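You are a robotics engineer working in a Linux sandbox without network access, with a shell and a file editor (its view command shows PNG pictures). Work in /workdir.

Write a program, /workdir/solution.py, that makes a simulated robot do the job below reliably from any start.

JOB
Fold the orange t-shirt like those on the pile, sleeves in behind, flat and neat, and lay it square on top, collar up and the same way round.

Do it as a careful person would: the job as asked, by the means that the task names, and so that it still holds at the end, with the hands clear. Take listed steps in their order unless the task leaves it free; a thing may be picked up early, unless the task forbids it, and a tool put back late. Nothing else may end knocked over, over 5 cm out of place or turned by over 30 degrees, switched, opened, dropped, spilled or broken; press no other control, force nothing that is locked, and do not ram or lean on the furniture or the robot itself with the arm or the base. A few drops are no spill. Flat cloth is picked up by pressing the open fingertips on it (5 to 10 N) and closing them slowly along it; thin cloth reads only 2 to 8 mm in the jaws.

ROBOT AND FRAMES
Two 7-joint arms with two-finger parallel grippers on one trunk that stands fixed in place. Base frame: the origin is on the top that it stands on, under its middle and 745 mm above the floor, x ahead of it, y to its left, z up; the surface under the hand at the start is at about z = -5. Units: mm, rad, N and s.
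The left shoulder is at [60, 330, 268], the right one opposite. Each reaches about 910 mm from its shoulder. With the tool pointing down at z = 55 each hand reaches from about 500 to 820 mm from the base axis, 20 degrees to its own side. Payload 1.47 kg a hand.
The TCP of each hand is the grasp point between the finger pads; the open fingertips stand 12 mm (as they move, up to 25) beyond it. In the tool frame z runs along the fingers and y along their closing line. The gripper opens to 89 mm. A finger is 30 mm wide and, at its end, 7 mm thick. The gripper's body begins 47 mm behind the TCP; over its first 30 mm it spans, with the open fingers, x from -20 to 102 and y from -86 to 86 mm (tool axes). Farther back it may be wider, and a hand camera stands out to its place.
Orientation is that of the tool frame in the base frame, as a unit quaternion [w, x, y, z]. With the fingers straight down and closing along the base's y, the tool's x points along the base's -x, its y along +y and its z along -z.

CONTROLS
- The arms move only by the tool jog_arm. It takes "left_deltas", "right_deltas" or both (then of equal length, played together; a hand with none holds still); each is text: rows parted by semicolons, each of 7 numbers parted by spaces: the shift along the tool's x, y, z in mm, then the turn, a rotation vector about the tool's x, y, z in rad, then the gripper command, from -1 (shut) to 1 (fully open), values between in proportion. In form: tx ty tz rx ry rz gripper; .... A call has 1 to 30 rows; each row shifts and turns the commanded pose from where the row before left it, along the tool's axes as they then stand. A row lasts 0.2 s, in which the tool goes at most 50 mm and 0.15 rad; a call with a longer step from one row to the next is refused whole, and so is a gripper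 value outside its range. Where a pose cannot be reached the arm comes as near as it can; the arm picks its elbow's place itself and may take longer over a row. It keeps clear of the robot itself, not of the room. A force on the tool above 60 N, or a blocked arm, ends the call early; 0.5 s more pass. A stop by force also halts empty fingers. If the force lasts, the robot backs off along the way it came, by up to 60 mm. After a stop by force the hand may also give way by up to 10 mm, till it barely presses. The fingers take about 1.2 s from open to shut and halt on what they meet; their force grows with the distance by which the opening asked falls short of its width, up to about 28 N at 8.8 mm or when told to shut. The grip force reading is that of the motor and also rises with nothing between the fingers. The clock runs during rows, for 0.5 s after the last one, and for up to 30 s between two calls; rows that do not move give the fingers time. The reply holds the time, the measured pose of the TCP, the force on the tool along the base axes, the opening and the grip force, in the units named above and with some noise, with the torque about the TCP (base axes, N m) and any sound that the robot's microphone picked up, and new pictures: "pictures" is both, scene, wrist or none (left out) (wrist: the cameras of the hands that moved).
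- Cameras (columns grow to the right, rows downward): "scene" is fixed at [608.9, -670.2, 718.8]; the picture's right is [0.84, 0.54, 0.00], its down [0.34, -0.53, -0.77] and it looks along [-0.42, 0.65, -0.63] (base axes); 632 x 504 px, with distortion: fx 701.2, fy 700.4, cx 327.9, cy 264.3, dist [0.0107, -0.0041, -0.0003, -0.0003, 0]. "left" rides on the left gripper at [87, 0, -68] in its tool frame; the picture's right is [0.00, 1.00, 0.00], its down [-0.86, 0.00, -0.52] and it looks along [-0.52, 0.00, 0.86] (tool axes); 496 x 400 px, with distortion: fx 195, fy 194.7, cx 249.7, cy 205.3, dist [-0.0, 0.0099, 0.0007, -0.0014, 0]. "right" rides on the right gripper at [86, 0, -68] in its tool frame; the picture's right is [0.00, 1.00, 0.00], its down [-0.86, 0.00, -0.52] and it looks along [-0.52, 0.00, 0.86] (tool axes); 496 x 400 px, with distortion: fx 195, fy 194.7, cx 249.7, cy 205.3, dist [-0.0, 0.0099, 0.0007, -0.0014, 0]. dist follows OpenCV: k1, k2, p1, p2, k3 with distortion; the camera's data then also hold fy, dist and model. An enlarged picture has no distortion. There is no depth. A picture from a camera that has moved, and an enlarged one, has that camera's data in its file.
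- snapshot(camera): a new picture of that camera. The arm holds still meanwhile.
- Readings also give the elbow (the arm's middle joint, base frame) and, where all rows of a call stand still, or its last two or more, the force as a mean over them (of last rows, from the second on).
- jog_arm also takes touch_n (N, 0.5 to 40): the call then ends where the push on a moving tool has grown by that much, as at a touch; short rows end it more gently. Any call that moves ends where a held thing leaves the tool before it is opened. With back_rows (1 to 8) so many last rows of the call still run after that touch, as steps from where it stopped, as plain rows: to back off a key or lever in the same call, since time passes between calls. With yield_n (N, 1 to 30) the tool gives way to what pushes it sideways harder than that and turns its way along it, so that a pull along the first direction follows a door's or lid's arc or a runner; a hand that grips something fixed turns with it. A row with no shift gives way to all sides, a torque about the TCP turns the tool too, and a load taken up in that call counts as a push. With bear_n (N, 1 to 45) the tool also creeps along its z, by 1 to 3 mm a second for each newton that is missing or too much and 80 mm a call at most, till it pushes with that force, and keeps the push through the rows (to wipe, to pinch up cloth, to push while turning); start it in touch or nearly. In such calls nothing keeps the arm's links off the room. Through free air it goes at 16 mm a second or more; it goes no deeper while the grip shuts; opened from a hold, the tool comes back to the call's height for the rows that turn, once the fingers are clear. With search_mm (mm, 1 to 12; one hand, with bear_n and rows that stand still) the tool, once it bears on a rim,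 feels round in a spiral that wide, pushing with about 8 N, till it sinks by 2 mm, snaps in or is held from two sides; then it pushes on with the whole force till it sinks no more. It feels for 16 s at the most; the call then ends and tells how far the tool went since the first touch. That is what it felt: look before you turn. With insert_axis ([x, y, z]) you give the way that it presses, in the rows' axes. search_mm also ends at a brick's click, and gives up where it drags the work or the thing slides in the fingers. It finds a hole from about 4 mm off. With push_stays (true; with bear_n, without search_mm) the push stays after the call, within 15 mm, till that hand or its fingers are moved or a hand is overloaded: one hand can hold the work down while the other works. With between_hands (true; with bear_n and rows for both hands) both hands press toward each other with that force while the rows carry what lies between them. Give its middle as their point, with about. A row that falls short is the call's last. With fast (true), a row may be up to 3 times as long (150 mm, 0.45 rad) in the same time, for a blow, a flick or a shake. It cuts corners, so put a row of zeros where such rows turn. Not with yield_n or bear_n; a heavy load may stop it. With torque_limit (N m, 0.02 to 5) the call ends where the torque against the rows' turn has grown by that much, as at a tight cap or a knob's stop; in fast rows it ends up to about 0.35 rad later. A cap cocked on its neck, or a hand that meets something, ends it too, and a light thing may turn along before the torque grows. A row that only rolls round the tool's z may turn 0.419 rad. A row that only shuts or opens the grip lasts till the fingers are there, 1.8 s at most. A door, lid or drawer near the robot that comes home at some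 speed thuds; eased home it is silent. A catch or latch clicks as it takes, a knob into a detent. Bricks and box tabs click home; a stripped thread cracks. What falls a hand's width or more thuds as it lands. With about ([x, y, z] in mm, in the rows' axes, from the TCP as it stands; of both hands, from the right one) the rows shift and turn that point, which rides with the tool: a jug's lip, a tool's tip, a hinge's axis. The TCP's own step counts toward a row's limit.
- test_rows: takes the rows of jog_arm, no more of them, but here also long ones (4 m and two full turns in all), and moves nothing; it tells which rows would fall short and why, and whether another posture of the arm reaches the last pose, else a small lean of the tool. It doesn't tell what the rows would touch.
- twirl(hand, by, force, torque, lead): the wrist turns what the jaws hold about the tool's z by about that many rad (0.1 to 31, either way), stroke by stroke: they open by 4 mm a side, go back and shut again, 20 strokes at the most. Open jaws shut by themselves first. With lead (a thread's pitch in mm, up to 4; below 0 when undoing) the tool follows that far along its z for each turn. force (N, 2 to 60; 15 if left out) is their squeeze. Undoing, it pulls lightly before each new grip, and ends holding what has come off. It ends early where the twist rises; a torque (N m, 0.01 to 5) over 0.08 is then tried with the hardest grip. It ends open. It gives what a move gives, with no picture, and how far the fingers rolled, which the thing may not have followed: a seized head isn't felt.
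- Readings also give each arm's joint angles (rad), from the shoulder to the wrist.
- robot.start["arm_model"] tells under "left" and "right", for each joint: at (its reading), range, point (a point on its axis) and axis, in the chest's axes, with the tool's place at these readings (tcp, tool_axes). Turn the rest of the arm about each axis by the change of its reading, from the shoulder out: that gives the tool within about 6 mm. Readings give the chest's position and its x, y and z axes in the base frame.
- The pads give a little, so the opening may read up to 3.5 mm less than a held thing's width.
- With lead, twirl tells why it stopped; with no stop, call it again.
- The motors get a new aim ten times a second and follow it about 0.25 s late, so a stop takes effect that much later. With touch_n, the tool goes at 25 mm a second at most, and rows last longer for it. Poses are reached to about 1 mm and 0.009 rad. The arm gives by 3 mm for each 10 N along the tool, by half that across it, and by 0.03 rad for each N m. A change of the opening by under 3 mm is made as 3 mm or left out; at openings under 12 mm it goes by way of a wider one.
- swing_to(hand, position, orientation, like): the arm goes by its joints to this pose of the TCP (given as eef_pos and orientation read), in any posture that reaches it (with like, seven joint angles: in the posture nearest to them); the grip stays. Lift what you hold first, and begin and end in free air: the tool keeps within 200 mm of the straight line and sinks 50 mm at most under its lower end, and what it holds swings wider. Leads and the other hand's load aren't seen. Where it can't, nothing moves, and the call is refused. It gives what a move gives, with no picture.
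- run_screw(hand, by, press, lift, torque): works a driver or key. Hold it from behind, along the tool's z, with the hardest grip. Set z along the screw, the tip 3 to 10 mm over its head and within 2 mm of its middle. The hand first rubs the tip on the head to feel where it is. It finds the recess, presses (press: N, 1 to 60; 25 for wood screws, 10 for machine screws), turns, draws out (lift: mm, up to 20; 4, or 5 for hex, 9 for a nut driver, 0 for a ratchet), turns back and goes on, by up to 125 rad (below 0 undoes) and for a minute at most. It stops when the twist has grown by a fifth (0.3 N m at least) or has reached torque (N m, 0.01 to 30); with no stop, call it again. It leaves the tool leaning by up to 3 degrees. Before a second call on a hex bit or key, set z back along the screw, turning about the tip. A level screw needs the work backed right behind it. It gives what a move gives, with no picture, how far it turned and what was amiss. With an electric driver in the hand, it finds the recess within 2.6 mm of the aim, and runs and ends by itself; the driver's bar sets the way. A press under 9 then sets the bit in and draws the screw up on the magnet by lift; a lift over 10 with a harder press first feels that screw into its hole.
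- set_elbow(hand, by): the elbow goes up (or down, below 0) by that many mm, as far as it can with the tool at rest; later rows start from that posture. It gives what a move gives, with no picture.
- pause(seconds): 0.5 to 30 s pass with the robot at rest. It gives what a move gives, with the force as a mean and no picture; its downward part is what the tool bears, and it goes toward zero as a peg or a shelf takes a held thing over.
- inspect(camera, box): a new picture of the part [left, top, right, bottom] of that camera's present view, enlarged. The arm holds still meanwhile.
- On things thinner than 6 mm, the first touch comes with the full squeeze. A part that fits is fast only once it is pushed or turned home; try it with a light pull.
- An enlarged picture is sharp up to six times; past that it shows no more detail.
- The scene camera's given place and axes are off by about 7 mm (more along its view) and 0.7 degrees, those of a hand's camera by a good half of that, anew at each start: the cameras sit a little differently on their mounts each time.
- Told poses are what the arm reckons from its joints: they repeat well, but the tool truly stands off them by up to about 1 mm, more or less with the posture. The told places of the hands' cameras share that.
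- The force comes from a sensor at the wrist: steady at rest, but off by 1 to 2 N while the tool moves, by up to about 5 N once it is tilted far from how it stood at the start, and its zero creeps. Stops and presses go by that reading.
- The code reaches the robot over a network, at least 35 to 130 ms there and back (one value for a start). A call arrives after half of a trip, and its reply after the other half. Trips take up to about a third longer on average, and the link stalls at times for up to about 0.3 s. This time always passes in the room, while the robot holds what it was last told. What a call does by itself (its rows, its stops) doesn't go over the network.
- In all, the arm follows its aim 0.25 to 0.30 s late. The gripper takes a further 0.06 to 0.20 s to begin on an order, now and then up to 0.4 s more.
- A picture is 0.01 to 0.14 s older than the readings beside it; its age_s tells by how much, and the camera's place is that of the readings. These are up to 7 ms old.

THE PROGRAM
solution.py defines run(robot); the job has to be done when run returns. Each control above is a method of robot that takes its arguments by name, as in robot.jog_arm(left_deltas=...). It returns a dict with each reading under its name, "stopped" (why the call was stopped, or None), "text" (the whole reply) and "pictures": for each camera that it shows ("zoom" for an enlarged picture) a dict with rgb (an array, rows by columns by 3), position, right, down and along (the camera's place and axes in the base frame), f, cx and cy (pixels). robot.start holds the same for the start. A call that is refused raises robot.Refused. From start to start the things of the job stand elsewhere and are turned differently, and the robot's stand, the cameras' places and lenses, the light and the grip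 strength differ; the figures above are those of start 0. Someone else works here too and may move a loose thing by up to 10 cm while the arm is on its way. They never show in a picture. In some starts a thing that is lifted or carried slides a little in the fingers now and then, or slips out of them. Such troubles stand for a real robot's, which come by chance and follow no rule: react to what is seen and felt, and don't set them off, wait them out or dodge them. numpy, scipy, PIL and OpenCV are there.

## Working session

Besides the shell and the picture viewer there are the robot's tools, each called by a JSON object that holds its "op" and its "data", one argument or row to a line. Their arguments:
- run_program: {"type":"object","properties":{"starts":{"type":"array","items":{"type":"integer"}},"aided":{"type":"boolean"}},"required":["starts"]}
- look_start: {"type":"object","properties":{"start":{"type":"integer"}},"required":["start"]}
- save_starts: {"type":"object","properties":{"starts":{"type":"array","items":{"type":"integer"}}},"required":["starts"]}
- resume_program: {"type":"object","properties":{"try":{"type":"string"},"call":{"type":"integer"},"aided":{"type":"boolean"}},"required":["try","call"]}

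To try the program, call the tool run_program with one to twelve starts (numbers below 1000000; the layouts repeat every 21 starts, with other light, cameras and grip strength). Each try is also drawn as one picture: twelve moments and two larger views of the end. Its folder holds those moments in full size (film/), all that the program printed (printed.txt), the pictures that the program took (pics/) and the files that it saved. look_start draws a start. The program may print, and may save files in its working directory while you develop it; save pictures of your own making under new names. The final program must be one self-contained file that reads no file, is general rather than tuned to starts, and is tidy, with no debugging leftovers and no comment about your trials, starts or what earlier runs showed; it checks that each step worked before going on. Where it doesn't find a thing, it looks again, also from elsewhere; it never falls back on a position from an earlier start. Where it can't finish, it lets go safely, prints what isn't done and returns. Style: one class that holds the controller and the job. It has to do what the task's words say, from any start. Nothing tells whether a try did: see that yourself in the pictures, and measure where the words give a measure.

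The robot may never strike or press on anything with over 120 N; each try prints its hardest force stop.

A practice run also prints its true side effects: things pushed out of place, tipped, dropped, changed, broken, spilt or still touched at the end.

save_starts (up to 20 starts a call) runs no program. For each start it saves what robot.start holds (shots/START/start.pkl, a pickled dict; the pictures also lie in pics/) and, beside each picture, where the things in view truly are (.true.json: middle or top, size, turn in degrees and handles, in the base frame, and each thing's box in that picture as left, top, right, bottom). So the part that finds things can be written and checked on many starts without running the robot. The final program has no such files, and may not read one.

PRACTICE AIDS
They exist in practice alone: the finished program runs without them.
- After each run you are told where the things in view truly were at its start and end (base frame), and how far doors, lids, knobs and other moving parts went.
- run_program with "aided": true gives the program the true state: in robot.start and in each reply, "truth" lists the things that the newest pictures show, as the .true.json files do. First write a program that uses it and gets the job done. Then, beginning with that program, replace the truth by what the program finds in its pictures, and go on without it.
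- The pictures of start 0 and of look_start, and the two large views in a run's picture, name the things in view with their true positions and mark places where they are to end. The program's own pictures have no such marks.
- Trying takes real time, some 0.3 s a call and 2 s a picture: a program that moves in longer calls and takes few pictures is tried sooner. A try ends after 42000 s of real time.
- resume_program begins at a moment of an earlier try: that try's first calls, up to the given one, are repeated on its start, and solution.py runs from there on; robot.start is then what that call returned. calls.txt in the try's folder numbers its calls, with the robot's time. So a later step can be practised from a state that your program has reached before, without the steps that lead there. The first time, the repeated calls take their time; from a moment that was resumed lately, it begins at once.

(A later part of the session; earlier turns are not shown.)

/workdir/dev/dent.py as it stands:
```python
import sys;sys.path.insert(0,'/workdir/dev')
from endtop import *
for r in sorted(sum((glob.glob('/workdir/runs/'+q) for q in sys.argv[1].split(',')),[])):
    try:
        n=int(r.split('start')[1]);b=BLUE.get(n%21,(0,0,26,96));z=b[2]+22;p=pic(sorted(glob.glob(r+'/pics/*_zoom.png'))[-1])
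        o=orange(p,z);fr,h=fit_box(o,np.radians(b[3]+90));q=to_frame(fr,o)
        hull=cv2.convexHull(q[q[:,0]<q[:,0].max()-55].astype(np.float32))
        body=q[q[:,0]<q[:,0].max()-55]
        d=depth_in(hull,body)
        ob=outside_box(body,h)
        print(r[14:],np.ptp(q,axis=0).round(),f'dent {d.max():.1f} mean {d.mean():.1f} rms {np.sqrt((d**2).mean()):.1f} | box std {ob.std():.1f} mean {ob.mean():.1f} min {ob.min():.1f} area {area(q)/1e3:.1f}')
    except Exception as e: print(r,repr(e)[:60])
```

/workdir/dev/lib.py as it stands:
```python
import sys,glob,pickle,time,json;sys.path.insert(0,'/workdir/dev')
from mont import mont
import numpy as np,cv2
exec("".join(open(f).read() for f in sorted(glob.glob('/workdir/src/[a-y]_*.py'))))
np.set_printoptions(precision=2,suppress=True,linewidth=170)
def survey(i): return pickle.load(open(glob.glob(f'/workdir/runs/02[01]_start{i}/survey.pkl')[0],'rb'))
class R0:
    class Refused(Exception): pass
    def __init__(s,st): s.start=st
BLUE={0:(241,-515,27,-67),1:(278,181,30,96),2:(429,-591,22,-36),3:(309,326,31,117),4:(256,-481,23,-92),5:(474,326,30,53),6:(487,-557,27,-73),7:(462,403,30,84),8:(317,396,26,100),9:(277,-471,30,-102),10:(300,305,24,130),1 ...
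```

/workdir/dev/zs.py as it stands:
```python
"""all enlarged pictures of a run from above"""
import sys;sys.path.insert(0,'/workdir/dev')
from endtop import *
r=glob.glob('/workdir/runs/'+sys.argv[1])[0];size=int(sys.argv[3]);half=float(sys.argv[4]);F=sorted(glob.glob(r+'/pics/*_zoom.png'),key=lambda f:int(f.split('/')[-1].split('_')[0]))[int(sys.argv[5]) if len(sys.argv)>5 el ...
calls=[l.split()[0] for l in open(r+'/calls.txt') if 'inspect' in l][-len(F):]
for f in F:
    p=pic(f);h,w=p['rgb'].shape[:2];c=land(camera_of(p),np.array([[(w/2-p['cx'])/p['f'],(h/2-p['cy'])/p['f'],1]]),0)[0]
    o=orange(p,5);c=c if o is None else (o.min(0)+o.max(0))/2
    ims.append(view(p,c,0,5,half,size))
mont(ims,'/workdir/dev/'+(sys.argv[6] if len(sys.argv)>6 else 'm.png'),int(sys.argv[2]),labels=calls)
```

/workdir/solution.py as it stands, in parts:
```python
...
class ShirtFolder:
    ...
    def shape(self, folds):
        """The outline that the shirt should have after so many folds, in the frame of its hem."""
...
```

```bash
cd /workdir && cmp solution.py old/final_092.py && python3 dev/endtop.py '092*' 4 440 && python3 dev/dent.py '092*' | cut -d'|' -f1
```

```text
092_start126001 [228. 196.] dent 10.2 mean 1.9 rms 3.1 
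092_start126002 [216. 179.] dent 4.8 mean 0.8 rms 1.5 
092_start126003 [227. 184.] dent 4.7 mean 1.1 rms 2.0 
092_start126006 [225. 194.] dent 4.3 mean 1.2 rms 1.8 
092_start126010 [229. 181.] dent 3.2 mean 0.6 rms 1.0 
092_start126012 [216. 189.] dent 3.2 mean 0.6 rms 0.9 
092_start126014 [234. 198.] dent 2.9 mean 0.6 rms 1.0 
092_start126015 [228. 187.] dent 1.8 mean 0.3 rms 0.5 
092_start126016 [225. 189.] dent 5.0 mean 1.4 rms 2.1 
092_start126018 [226. 188.] dent 4.1 mean 0.7 rms 1.1 
092_start126019 [225. 191.] dent 3.4 mean 0.7 rms 1.1 
092_start126039 [224. 200.] dent 7.1 mean 1.3 rms 2.2 
```

View /workdir/dev/m.png

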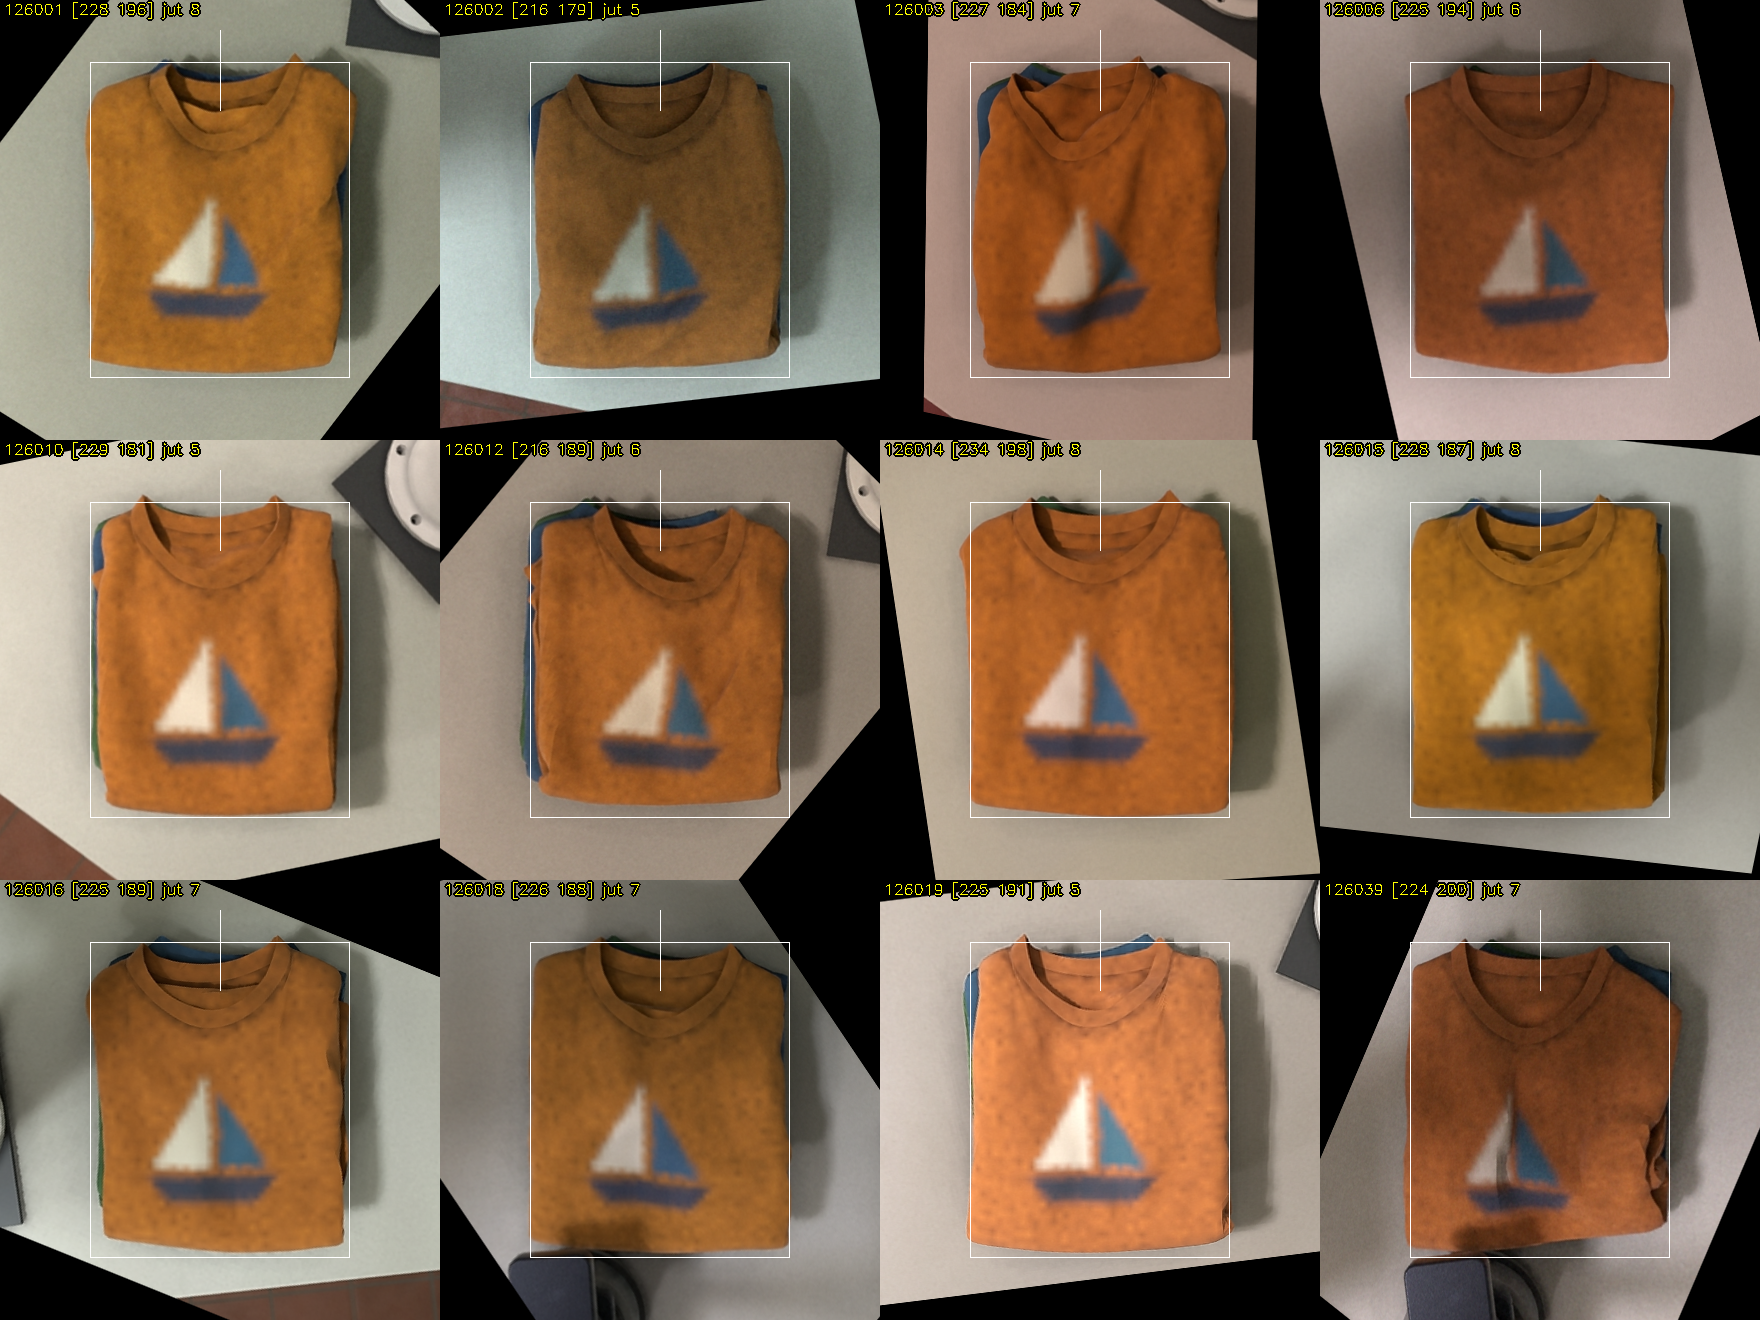

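```bash
cd /workdir && cmp solution.py old/final_092.py && python3 dev/zs.py 092_start126003 8 240 190 0 m2.png && cp dev/m2.png /tmp/a.png && python3 dev/zs.py 092_start126039 8 240 190 0 m2.png && cp dev/m2.png /tmp/b.png && python3 dev/endtop.py '092_start126001,092_start126003,092_start126039' 3 640 && python3 - <<'EOF'
import cv2,numpy as np
I=[cv2.imread(f) for f in ('dev/m.png','/tmp/a.png','/tmp/b.png')];W=max(i.shape[1] for i in I)
cv2.imwrite('dev/m.png',np.vstack([np.pad(i,((0,6),(0,W-i.shape[1]),(0,0))) for i in I]))
EOF
ls -l --time-style=full-iso runs/092*/film.png | awk '{print $6,$7,$9}'; ls -l --time-style=full-iso runs/089*/film.png | awk '{print $6,$7,$9}' | sort | sed -n '1p;$p'
```

```text
1970-01-01 00:00:00.000000000 runs/092_start126001/film.png
1970-01-01 00:00:00.000000000 runs/092_start126002/film.png
1970-01-01 00:00:00.000000000 runs/092_start126003/film.png
1970-01-01 00:00:00.000000000 runs/092_start126006/film.png
1970-01-01 00:00:00.000000000 runs/092_start126010/film.png
1970-01-01 00:00:00.000000000 runs/092_start126012/film.png
1970-01-01 00:00:00.000000000 runs/092_start126014/film.png
1970-01-01 00:00:00.000000000 runs/092_start126015/film.png
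1970-01-01 00:00:00.000000000 runs/092_start126016/film.png
1970-01-01 00:00:00.000000000 runs/092_start126018/film.png
1970-01-01 00:00:00.000000000 runs/092_start126019/film.png
1970-01-01 00:00:00.000000000 runs/092_start126039/film.png
1970-01-01 00:00:00.000000000 runs/089_start105000/film.png
1970-01-01 00:00:00.000000000 runs/089_start105020/film.png
```

View /workdir/dev/m.png

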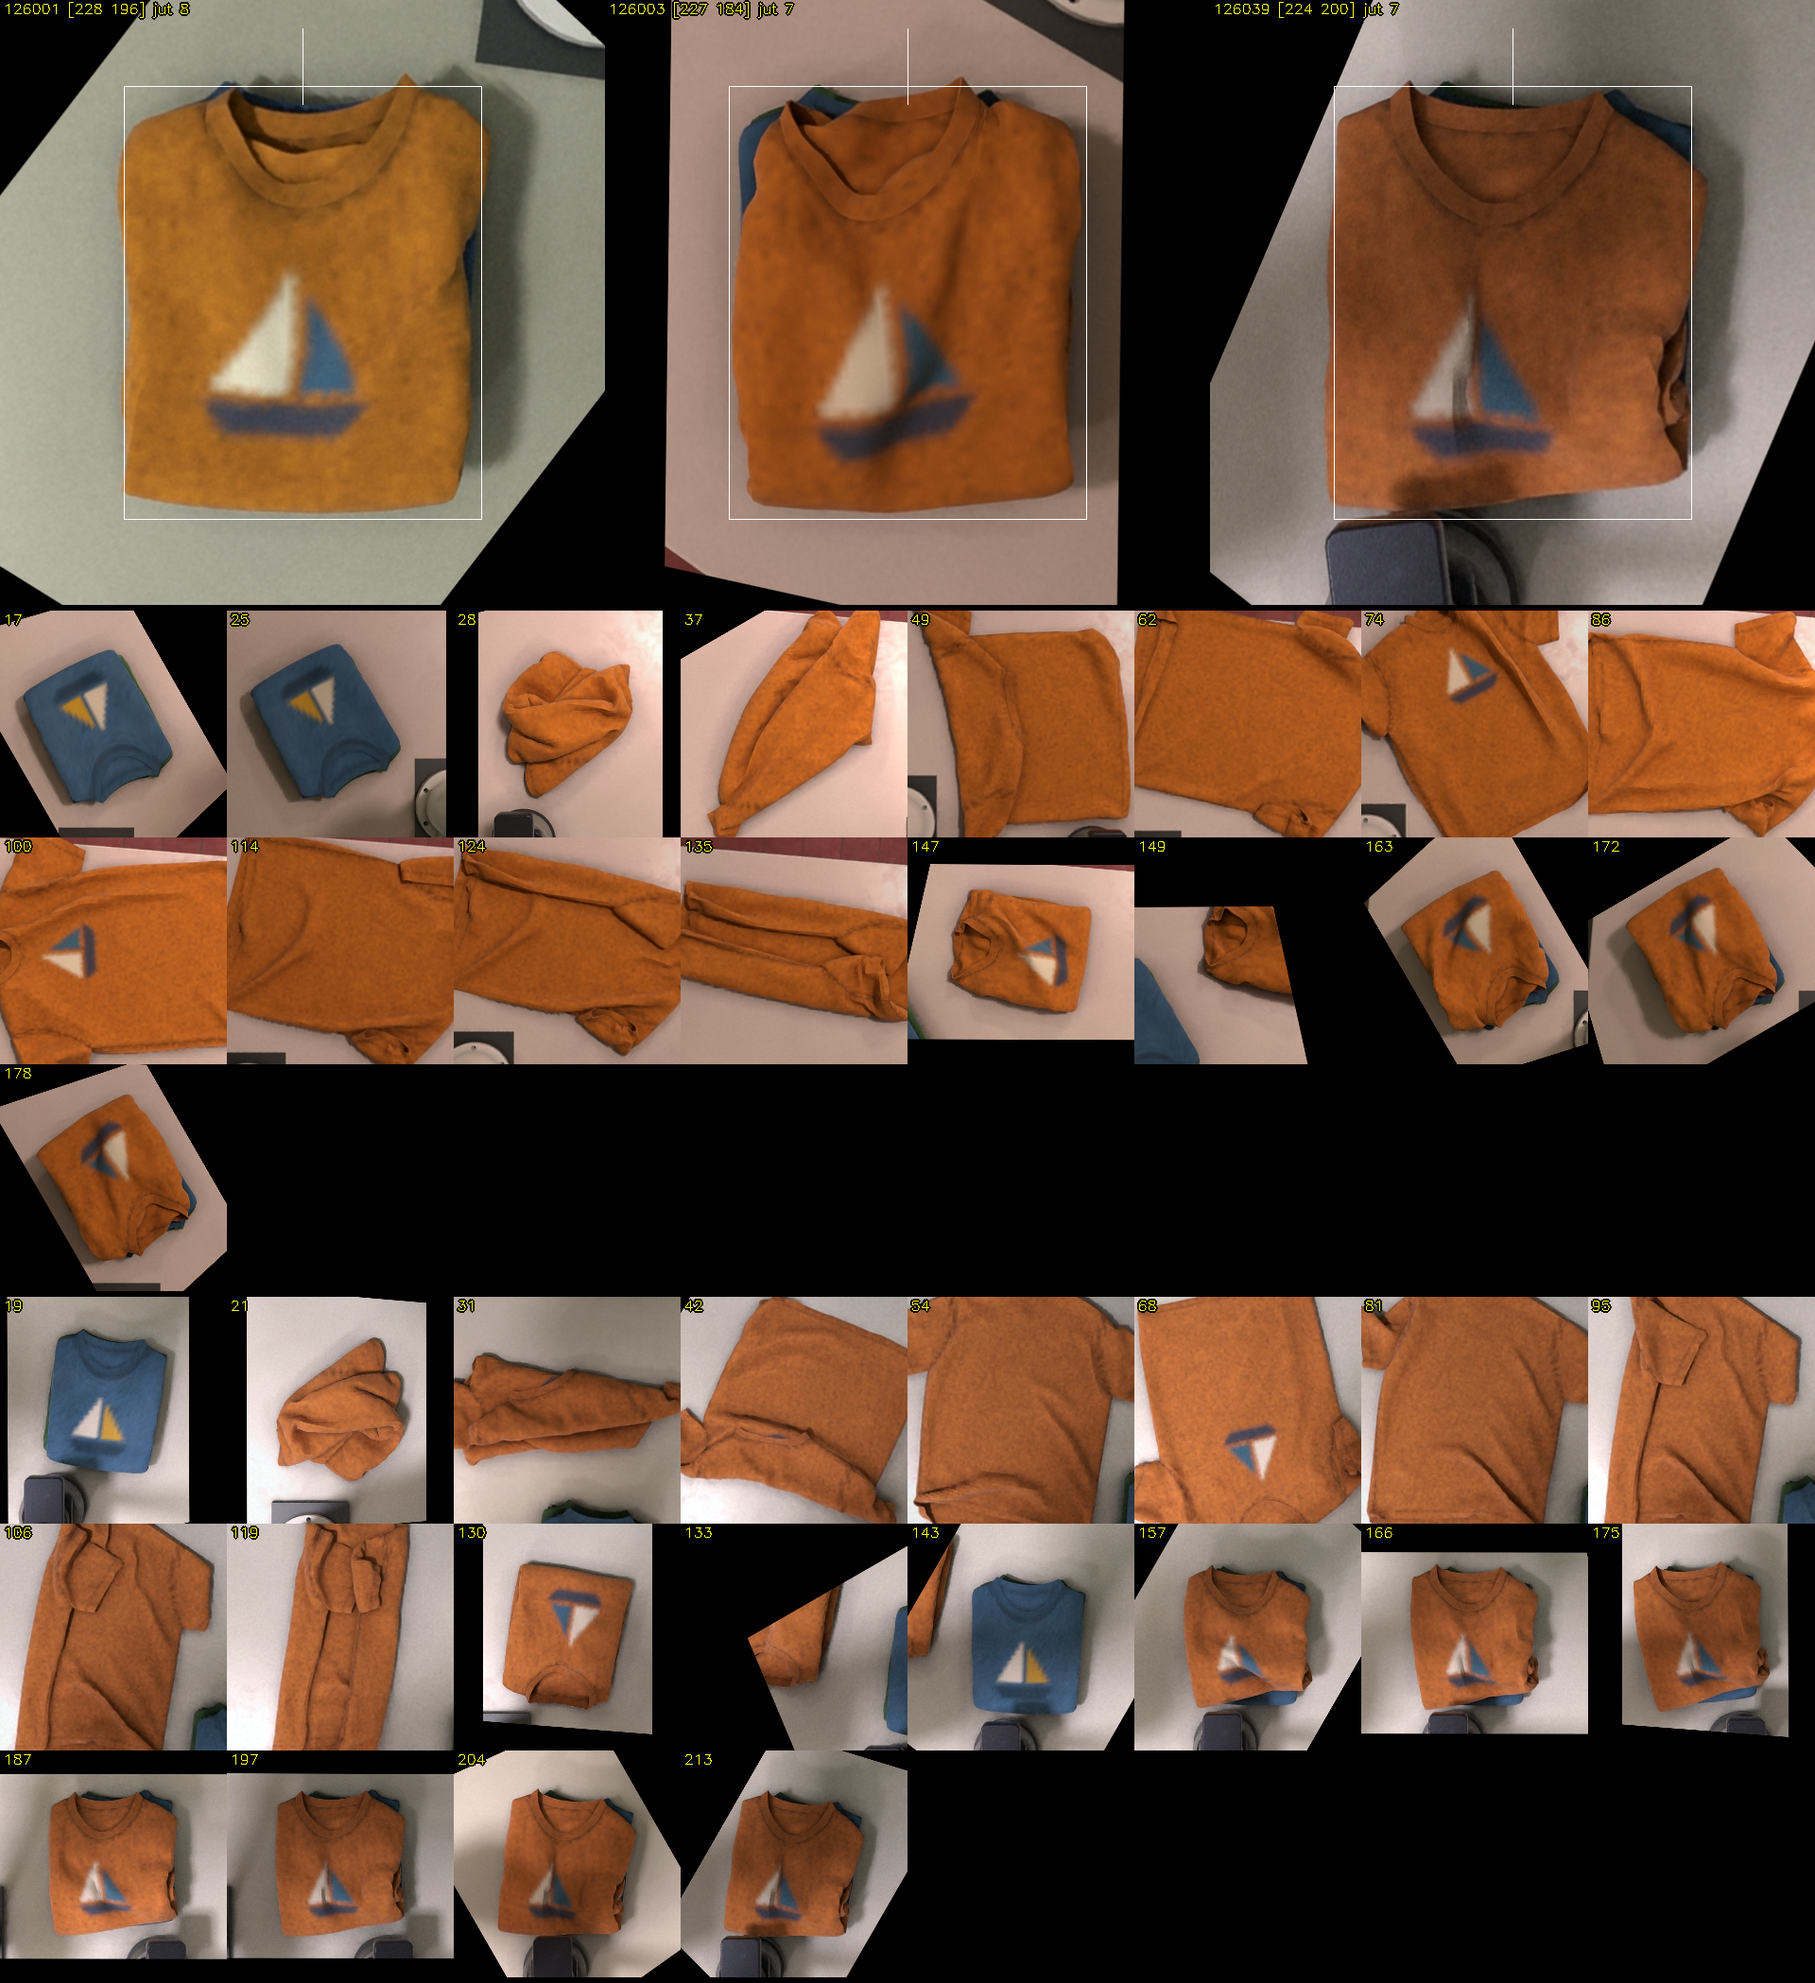

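{"op": "run_program", "data": {
  "starts": [126000,126004,126005,126007,126008]
}}

```text
start 126000: the program ran to its end; ended at 461 s after 125 calls; force stops 0; side effects: none; picture: runs/093_start126000/film.png
truly, at the start (base frame, mm): orange t-shirt middle [255.0, -180.0, 21.0], its own corners (two of the hem, then the upper outer ends) [[271.0, -169.0, -3.0], [204.0, -164.0, -3.0], [162.0, -161.0, 1.0], [353.0, -169.0, -4.0]], the middle of its top edge [161.0, -114.0, -3.0], 24% lying open; folded blue t-shirt middle [241.0, -515.0, 27.0], turned -67.0 degrees; folded green t-shirt middle [249.0, -501.0, 5.0], turned -70.0 degrees
truly, at the end (base frame, mm): orange t-shirt middle [224.0, -523.0, 49.0], its own corners (two of the hem, then the upper outer ends) [[285.0, -495.0, 43.0], [305.0, -514.0, 46.0], [236.0, -468.0, 51.0], [272.0, -479.0, 53.0]], the middle of its top edge [327.0, -469.0, 39.0], 28% lying open
The orange shirt lies folded on the pile.

start 126004: the program ran to its end; ended at 388 s after 113 calls; force stops 0; side effects: none; picture: runs/093_start126004/film.png
truly, at the start (base frame, mm): orange t-shirt middle [266.0, -110.0, 18.0], its own corners (two of the hem, then the upper outer ends) [[285.0, -113.0, -7.0], [241.0, -63.0, -7.0], [212.0, -32.0, -3.0], [345.0, -170.0, -7.0]], the middle of its top edge [244.0, 3.0, -6.0], 24% lying open; folded blue t-shirt middle [256.0, -481.0, 23.0], turned -92.0 degrees; folded green t-shirt middle [267.0, -477.0, 2.0], turned -95.0 degrees
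truly, at the end (base frame, mm): orange t-shirt middle [242.0, -475.0, 45.0], its own corners (two of the hem, then the upper outer ends) [[315.0, -467.0, 40.0], [313.0, -505.0, 43.0], [276.0, -423.0, 47.0], [284.0, -499.0, 42.0]], the middle of its top edge [352.0, -472.0, 35.0], 27% lying open
The orange shirt lies folded on the pile.

start 126005: the program ran to its end; ended at 462 s after 138 calls; force stops 0; side effects: none; picture: runs/093_start126005/film.png
truly, at the start (base frame, mm): orange t-shirt middle [176.0, 55.0, 25.0], its own corners (two of the hem, then the upper outer ends) [[163.0, 69.0, 0.0], [165.0, 3.0, 0.0], [167.0, -39.0, 4.0], [153.0, 151.0, 0.0]], the middle of its top edge [121.0, -46.0, 0.0], 24% lying open; folded blue t-shirt middle [474.0, 326.0, 30.0], turned 53.0 degrees; folded green t-shirt middle [458.0, 326.0, 9.0], turned 50.0 degrees
truly, at the end (base frame, mm): orange t-shirt middle [490.0, 317.0, 54.0], its own corners (two of the hem, then the upper outer ends) [[423.0, 348.0, 44.0], [442.0, 389.0, 45.0], [535.0, 334.0, 50.0], [459.0, 349.0, 57.0]], the middle of its top edge [396.0, 375.0, 42.0], 26% lying open
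The orange shirt lies folded on the pile.

start 126007: the program ran to its end; ended at 380 s after 113 calls; force stops 0; side effects: none; picture: runs/093_start126007/film.png
truly, at the start (base frame, mm): orange t-shirt middle [314.0, -16.0, 25.0], its own corners (two of the hem, then the upper outer ends) [[296.0, -12.0, 0.0], [338.0, -64.0, 0.0], [365.0, -96.0, 4.0], [238.0, 47.0, 0.0]], the middle of its top edge [331.0, -129.0, 0.0], 24% lying open; folded blue t-shirt middle [462.0, 403.0, 30.0], turned 84.0 degrees; folded green t-shirt middle [449.0, 399.0, 9.0], turned 81.0 degrees
truly, at the end (base frame, mm): orange t-shirt middle [478.0, 405.0, 53.0], its own corners (two of the hem, then the upper outer ends) [[408.0, 400.0, 45.0], [411.0, 435.0, 51.0], [438.0, 405.0, 58.0], [455.0, 444.0, 49.0]], the middle of its top edge [359.0, 412.0, 42.0], 27% lying open
The orange shirt lies folded on the pile.

start 126008: the program ran to its end; ended at 696 s after 186 calls; force stops 0; side effects: none; picture: runs/093_start126008/film.png
truly, at the start (base frame, mm): orange t-shirt middle [347.0, 0.0, 21.0], its own corners (two of the hem, then the upper outer ends) [[331.0, 11.0, -4.0], [351.0, -53.0, -3.0], [363.0, -93.0, 1.0], [301.0, 88.0, -4.0]], the middle of its top edge [320.0, -111.0, -3.0], 24% lying open; folded blue t-shirt middle [317.0, 396.0, 26.0], turned 100.0 degrees; folded green t-shirt middle [308.0, 389.0, 5.0], turned 97.0 degrees
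truly, at the end (base frame, mm): orange t-shirt middle [339.0, 399.0, 50.0], its own corners (two of the hem, then the upper outer ends) [[275.0, 380.0, 42.0], [257.0, 442.0, 42.0], [334.0, 445.0, 48.0], [365.0, 365.0, 48.0]], the middle of its top edge [232.0, 368.0, 39.0], 27% lying open
The orange shirt lies folded on the pile.
```

```bash
cd /workdir && python3 dev/endtop.py '093*' 5 380 && python3 dev/dent.py '093*' | cut -d'|' -f1
```

```text
093_start126000 [231. 187.] dent 3.9 mean 0.7 rms 1.2 
093_start126004 [227. 184.] dent 2.6 mean 0.6 rms 0.9 
093_start126005 [226. 182.] dent 2.7 mean 0.3 rms 0.6 
093_start126007 [236. 179.] dent 5.8 mean 0.8 rms 1.4 
093_start126008 [230. 182.] dent 2.8 mean 0.6 rms 1.0 
```

View /workdir/dev/m.png

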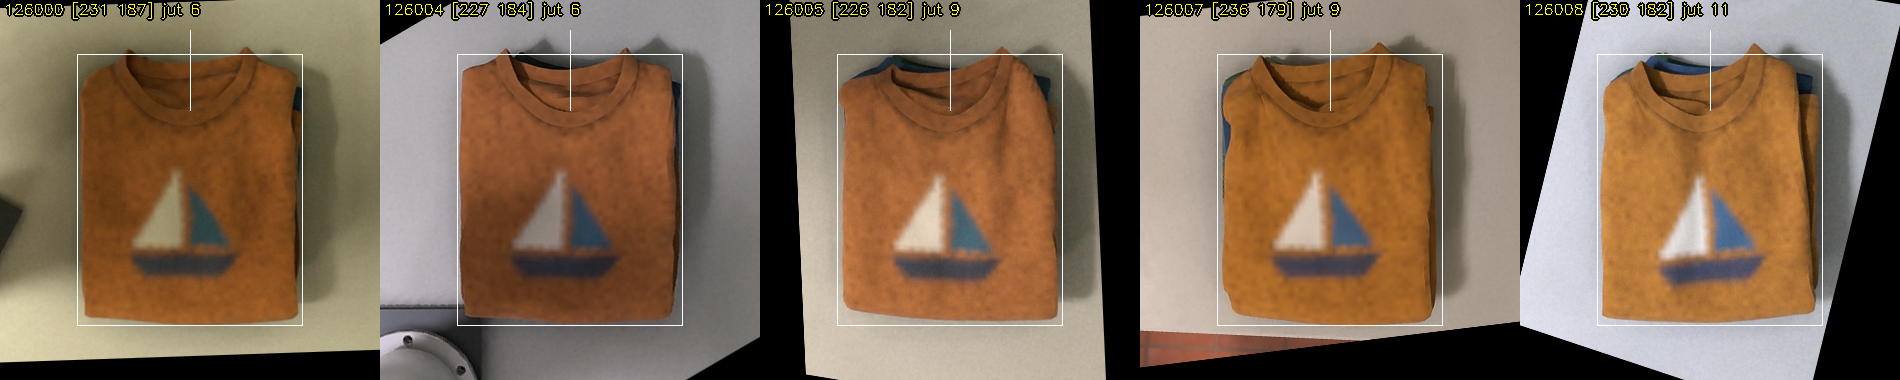

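```bash
cd /workdir && cat dev/zs.py && python3 dev/zs.py 092_start126014 9 215 420 && cat dev/why.py && cat dev/dry.py | head -40; cat runs/082_start84014/printed.txt
```

```text
"""all enlarged pictures of a run from above"""
import sys;sys.path.insert(0,'/workdir/dev')
from endtop import *
r=glob.glob('/workdir/runs/'+sys.argv[1])[0];size=int(sys.argv[3]);half=float(sys.argv[4]);F=sorted(glob.glob(r+'/pics/*_zoom.png'),key=lambda f:int(f.split('/')[-1].split('_')[0]))[int(sys.argv[5]) if len(sys.argv)>5 else 0:];ims=[]
calls=[l.split()[0] for l in open(r+'/calls.txt') if 'inspect' in l][-len(F):]
for f in F:
    p=pic(f);h,w=p['rgb'].shape[:2];c=land(camera_of(p),np.array([[(w/2-p['cx'])/p['f'],(h/2-p['cy'])/p['f'],1]]),0)[0]
    o=orange(p,5);c=c if o is None else (o.min(0)+o.max(0))/2
    ims.append(view(p,c,0,5,half,size))
mont(ims,'/workdir/dev/'+(sys.argv[6] if len(sys.argv)>6 else 'm.png'),int(sys.argv[2]),labels=calls)
import textwrap
_src=open('/workdir/src/c_arm.py').read()
_b=textwrap.dedent(_src[_src.index("    def body("):_src.index("    def sweep(")])
_b=_b[:_b.index("    return centres,")].replace("def body","def body_terms")+"    return centres,[g-RADII for g in gaps],np.concatenate([200*np.minimum(joints-self.model_range[hand,:,0],self.model_range[hand,:,1]-joints)-16,60*joints[...,5:6]+9],-1)\n"
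exec(_b)
def why(s,tr):
    hands=np.array(list(tr));job=np.stack(list(tr.values()),1);got={}
    def body(h,j,o): got['t']=body_terms(s,h,j,o);got['q']=j;return got['t'][0],np.full(j.shape[:-1],999.)
    s.body=body;_,lean=s.sweep(hands,job);del s.body;ln=norm(s.lean(hands,job)-job)
    c,gaps,lim=got['t'];T=len(c);o=[]
    for n,g in zip(['table','pile','own','other','foot','bracket','mast']+['wall']*len(s.walls)+['lim','lock','lean','edge'],gaps+[lim,np.where(lean<lim.min(-1)-.1,lean,99)[...,None],(35-35*(ln/(np.where(np.minimum.accumulate(job[...,6])>0,.17,.55)+.25*(len(job)<30)))**1.5)[...,None],(s.on_table(job[...,:2])+job[...,2])[...,None]]):
        for i,h in enumerate(hands):
            t,b=np.unravel_index(g[:,i].argmin(),g[:,i].shape);o.append((g[:,i].min(),f"{'LR'[h]}:{n}{b}@{t}/{T}"))
    if len(hands)==2:
        g=norm(c[:,0,:,None]-c[:,1,None])-RADII[:,None]-RADII;k=np.unravel_index(g.argmin(),g.shape);o.append((g.min(),f"arms{k[1]}-{k[2]}@{k[0]}/{T}"))
        o.append((s.to_stands(np.linspace(job[:,0,:2],job[:,1,:2],7)).min()+25,'cloth'))
    return " ".join(f"{n}={v:.0f}" for v,n in sorted(o)[:4] if v<20)
"""dry run of the job's motions with ideal cloth"""
import sys,os;os.environ['OMP_NUM_THREADS']=os.environ['OPENBLAS_NUM_THREADS']='1';sys.path.insert(0,'/workdir/dev')
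from lib import *
import mock,traceback
exec(open('/workdir/solution.py').read())
ROOMS=pickle.load(open('/workdir/runs/rooms.pkl','rb'))
exec(open('/workdir/dev/why.py').read())
class Dry(Exp):
    def reach_for(s,plan):
        if plan[0]>25: s.robot.log('WHY '+sys._getframe(2).f_code.co_name+' '+why(s,plan[2]))
        s.drawn.append((s.shirt,plan[2]))
        return super().reach_for(plan)
    def approach(s,tracks):
        try: super().approach(tracks)
        except RuntimeError as e:
            L=e.__traceback__.tb_next.tb_frame.f_locals;P=L['postures'];n=L['count']
            print(s.i,'NOWAY final',*[f.round() for f in L['final']]);d=dijkstra(L['costs'],indices=0)[:-1].reshape(n,n);print(' reach',np.isfinite(d).any(1)*1,np.isfinite(d).any(0)*1)
            for h in HANDS:
                print(' ',h,P[h][0],P[h][1],s.body(h,P[h],40)[1].round())
                r=s.swing_rooms(h,P).min(0);print('   from',r[0,:,0].round(),'to goal',r[:,1].max(-1).round())
            raise SystemError
    def survey(s):
        super().survey()
        return [(h,r['pictures'][NAMES[h]]) for r in survey(s.i) for h in HANDS]
    def read_room(s,shots):
        for k in('edges','walls','pile','pile_half'): setattr(s,k,ROOMS[s.i][k])
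        for k in('mount','white'): setattr(s,k,np.array([ROOMS[s.i][k][h] for h in NAMES]))
        s.fake=ROOMS[s.i]['heap'];s.up=False
    def move(s,tracks,**k):
        if 'touch_n' in k:
            (h,t),=tracks.items();t[0][2]=0 if t[0][2]<0 else 40;super().move(tracks);raise RuntimeError('touch')
        super().move(tracks,**k)
    def look(s,places,height=4):
        fr=sys._getframe(2);who=fr.f_code.co_name;L=fr.f_locals;P=np.r_[BLUE[s.i][:2],np.radians(BLUE[s.i][3]+90)] if s.pile_shape is None else s.pile
        if who=='trail_out': s.fake=to_base(s.lastsite,[(0,0),(60,-30),(300,-40),(470,0),(300,50),(60,90),(60,30)])
        elif who=='free_hem': s.fake=to_base(L['site'],[(0,159),(0,-159),(240,-160),(290,-230),(290,230),(240,160)]);s.up=True
        elif who=='turn_over': s.fake=to_base(L['site'],SHIRT[::-1]);s.up=s.up!=L['flip']
        elif who=='fold': s.fake=places;s.up=L['goal']==3
        elif who=='slide_pile' and L['stacked']: s.fake=places
        elif who=='see_packet': s.fake=to_base(L['frame'],box((109,89)))
Trouble in free_hem: there is no free way for the arms.
Trouble in free_hem: there is no free way for the arms.
The orange shirt lies folded on the pile.
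```

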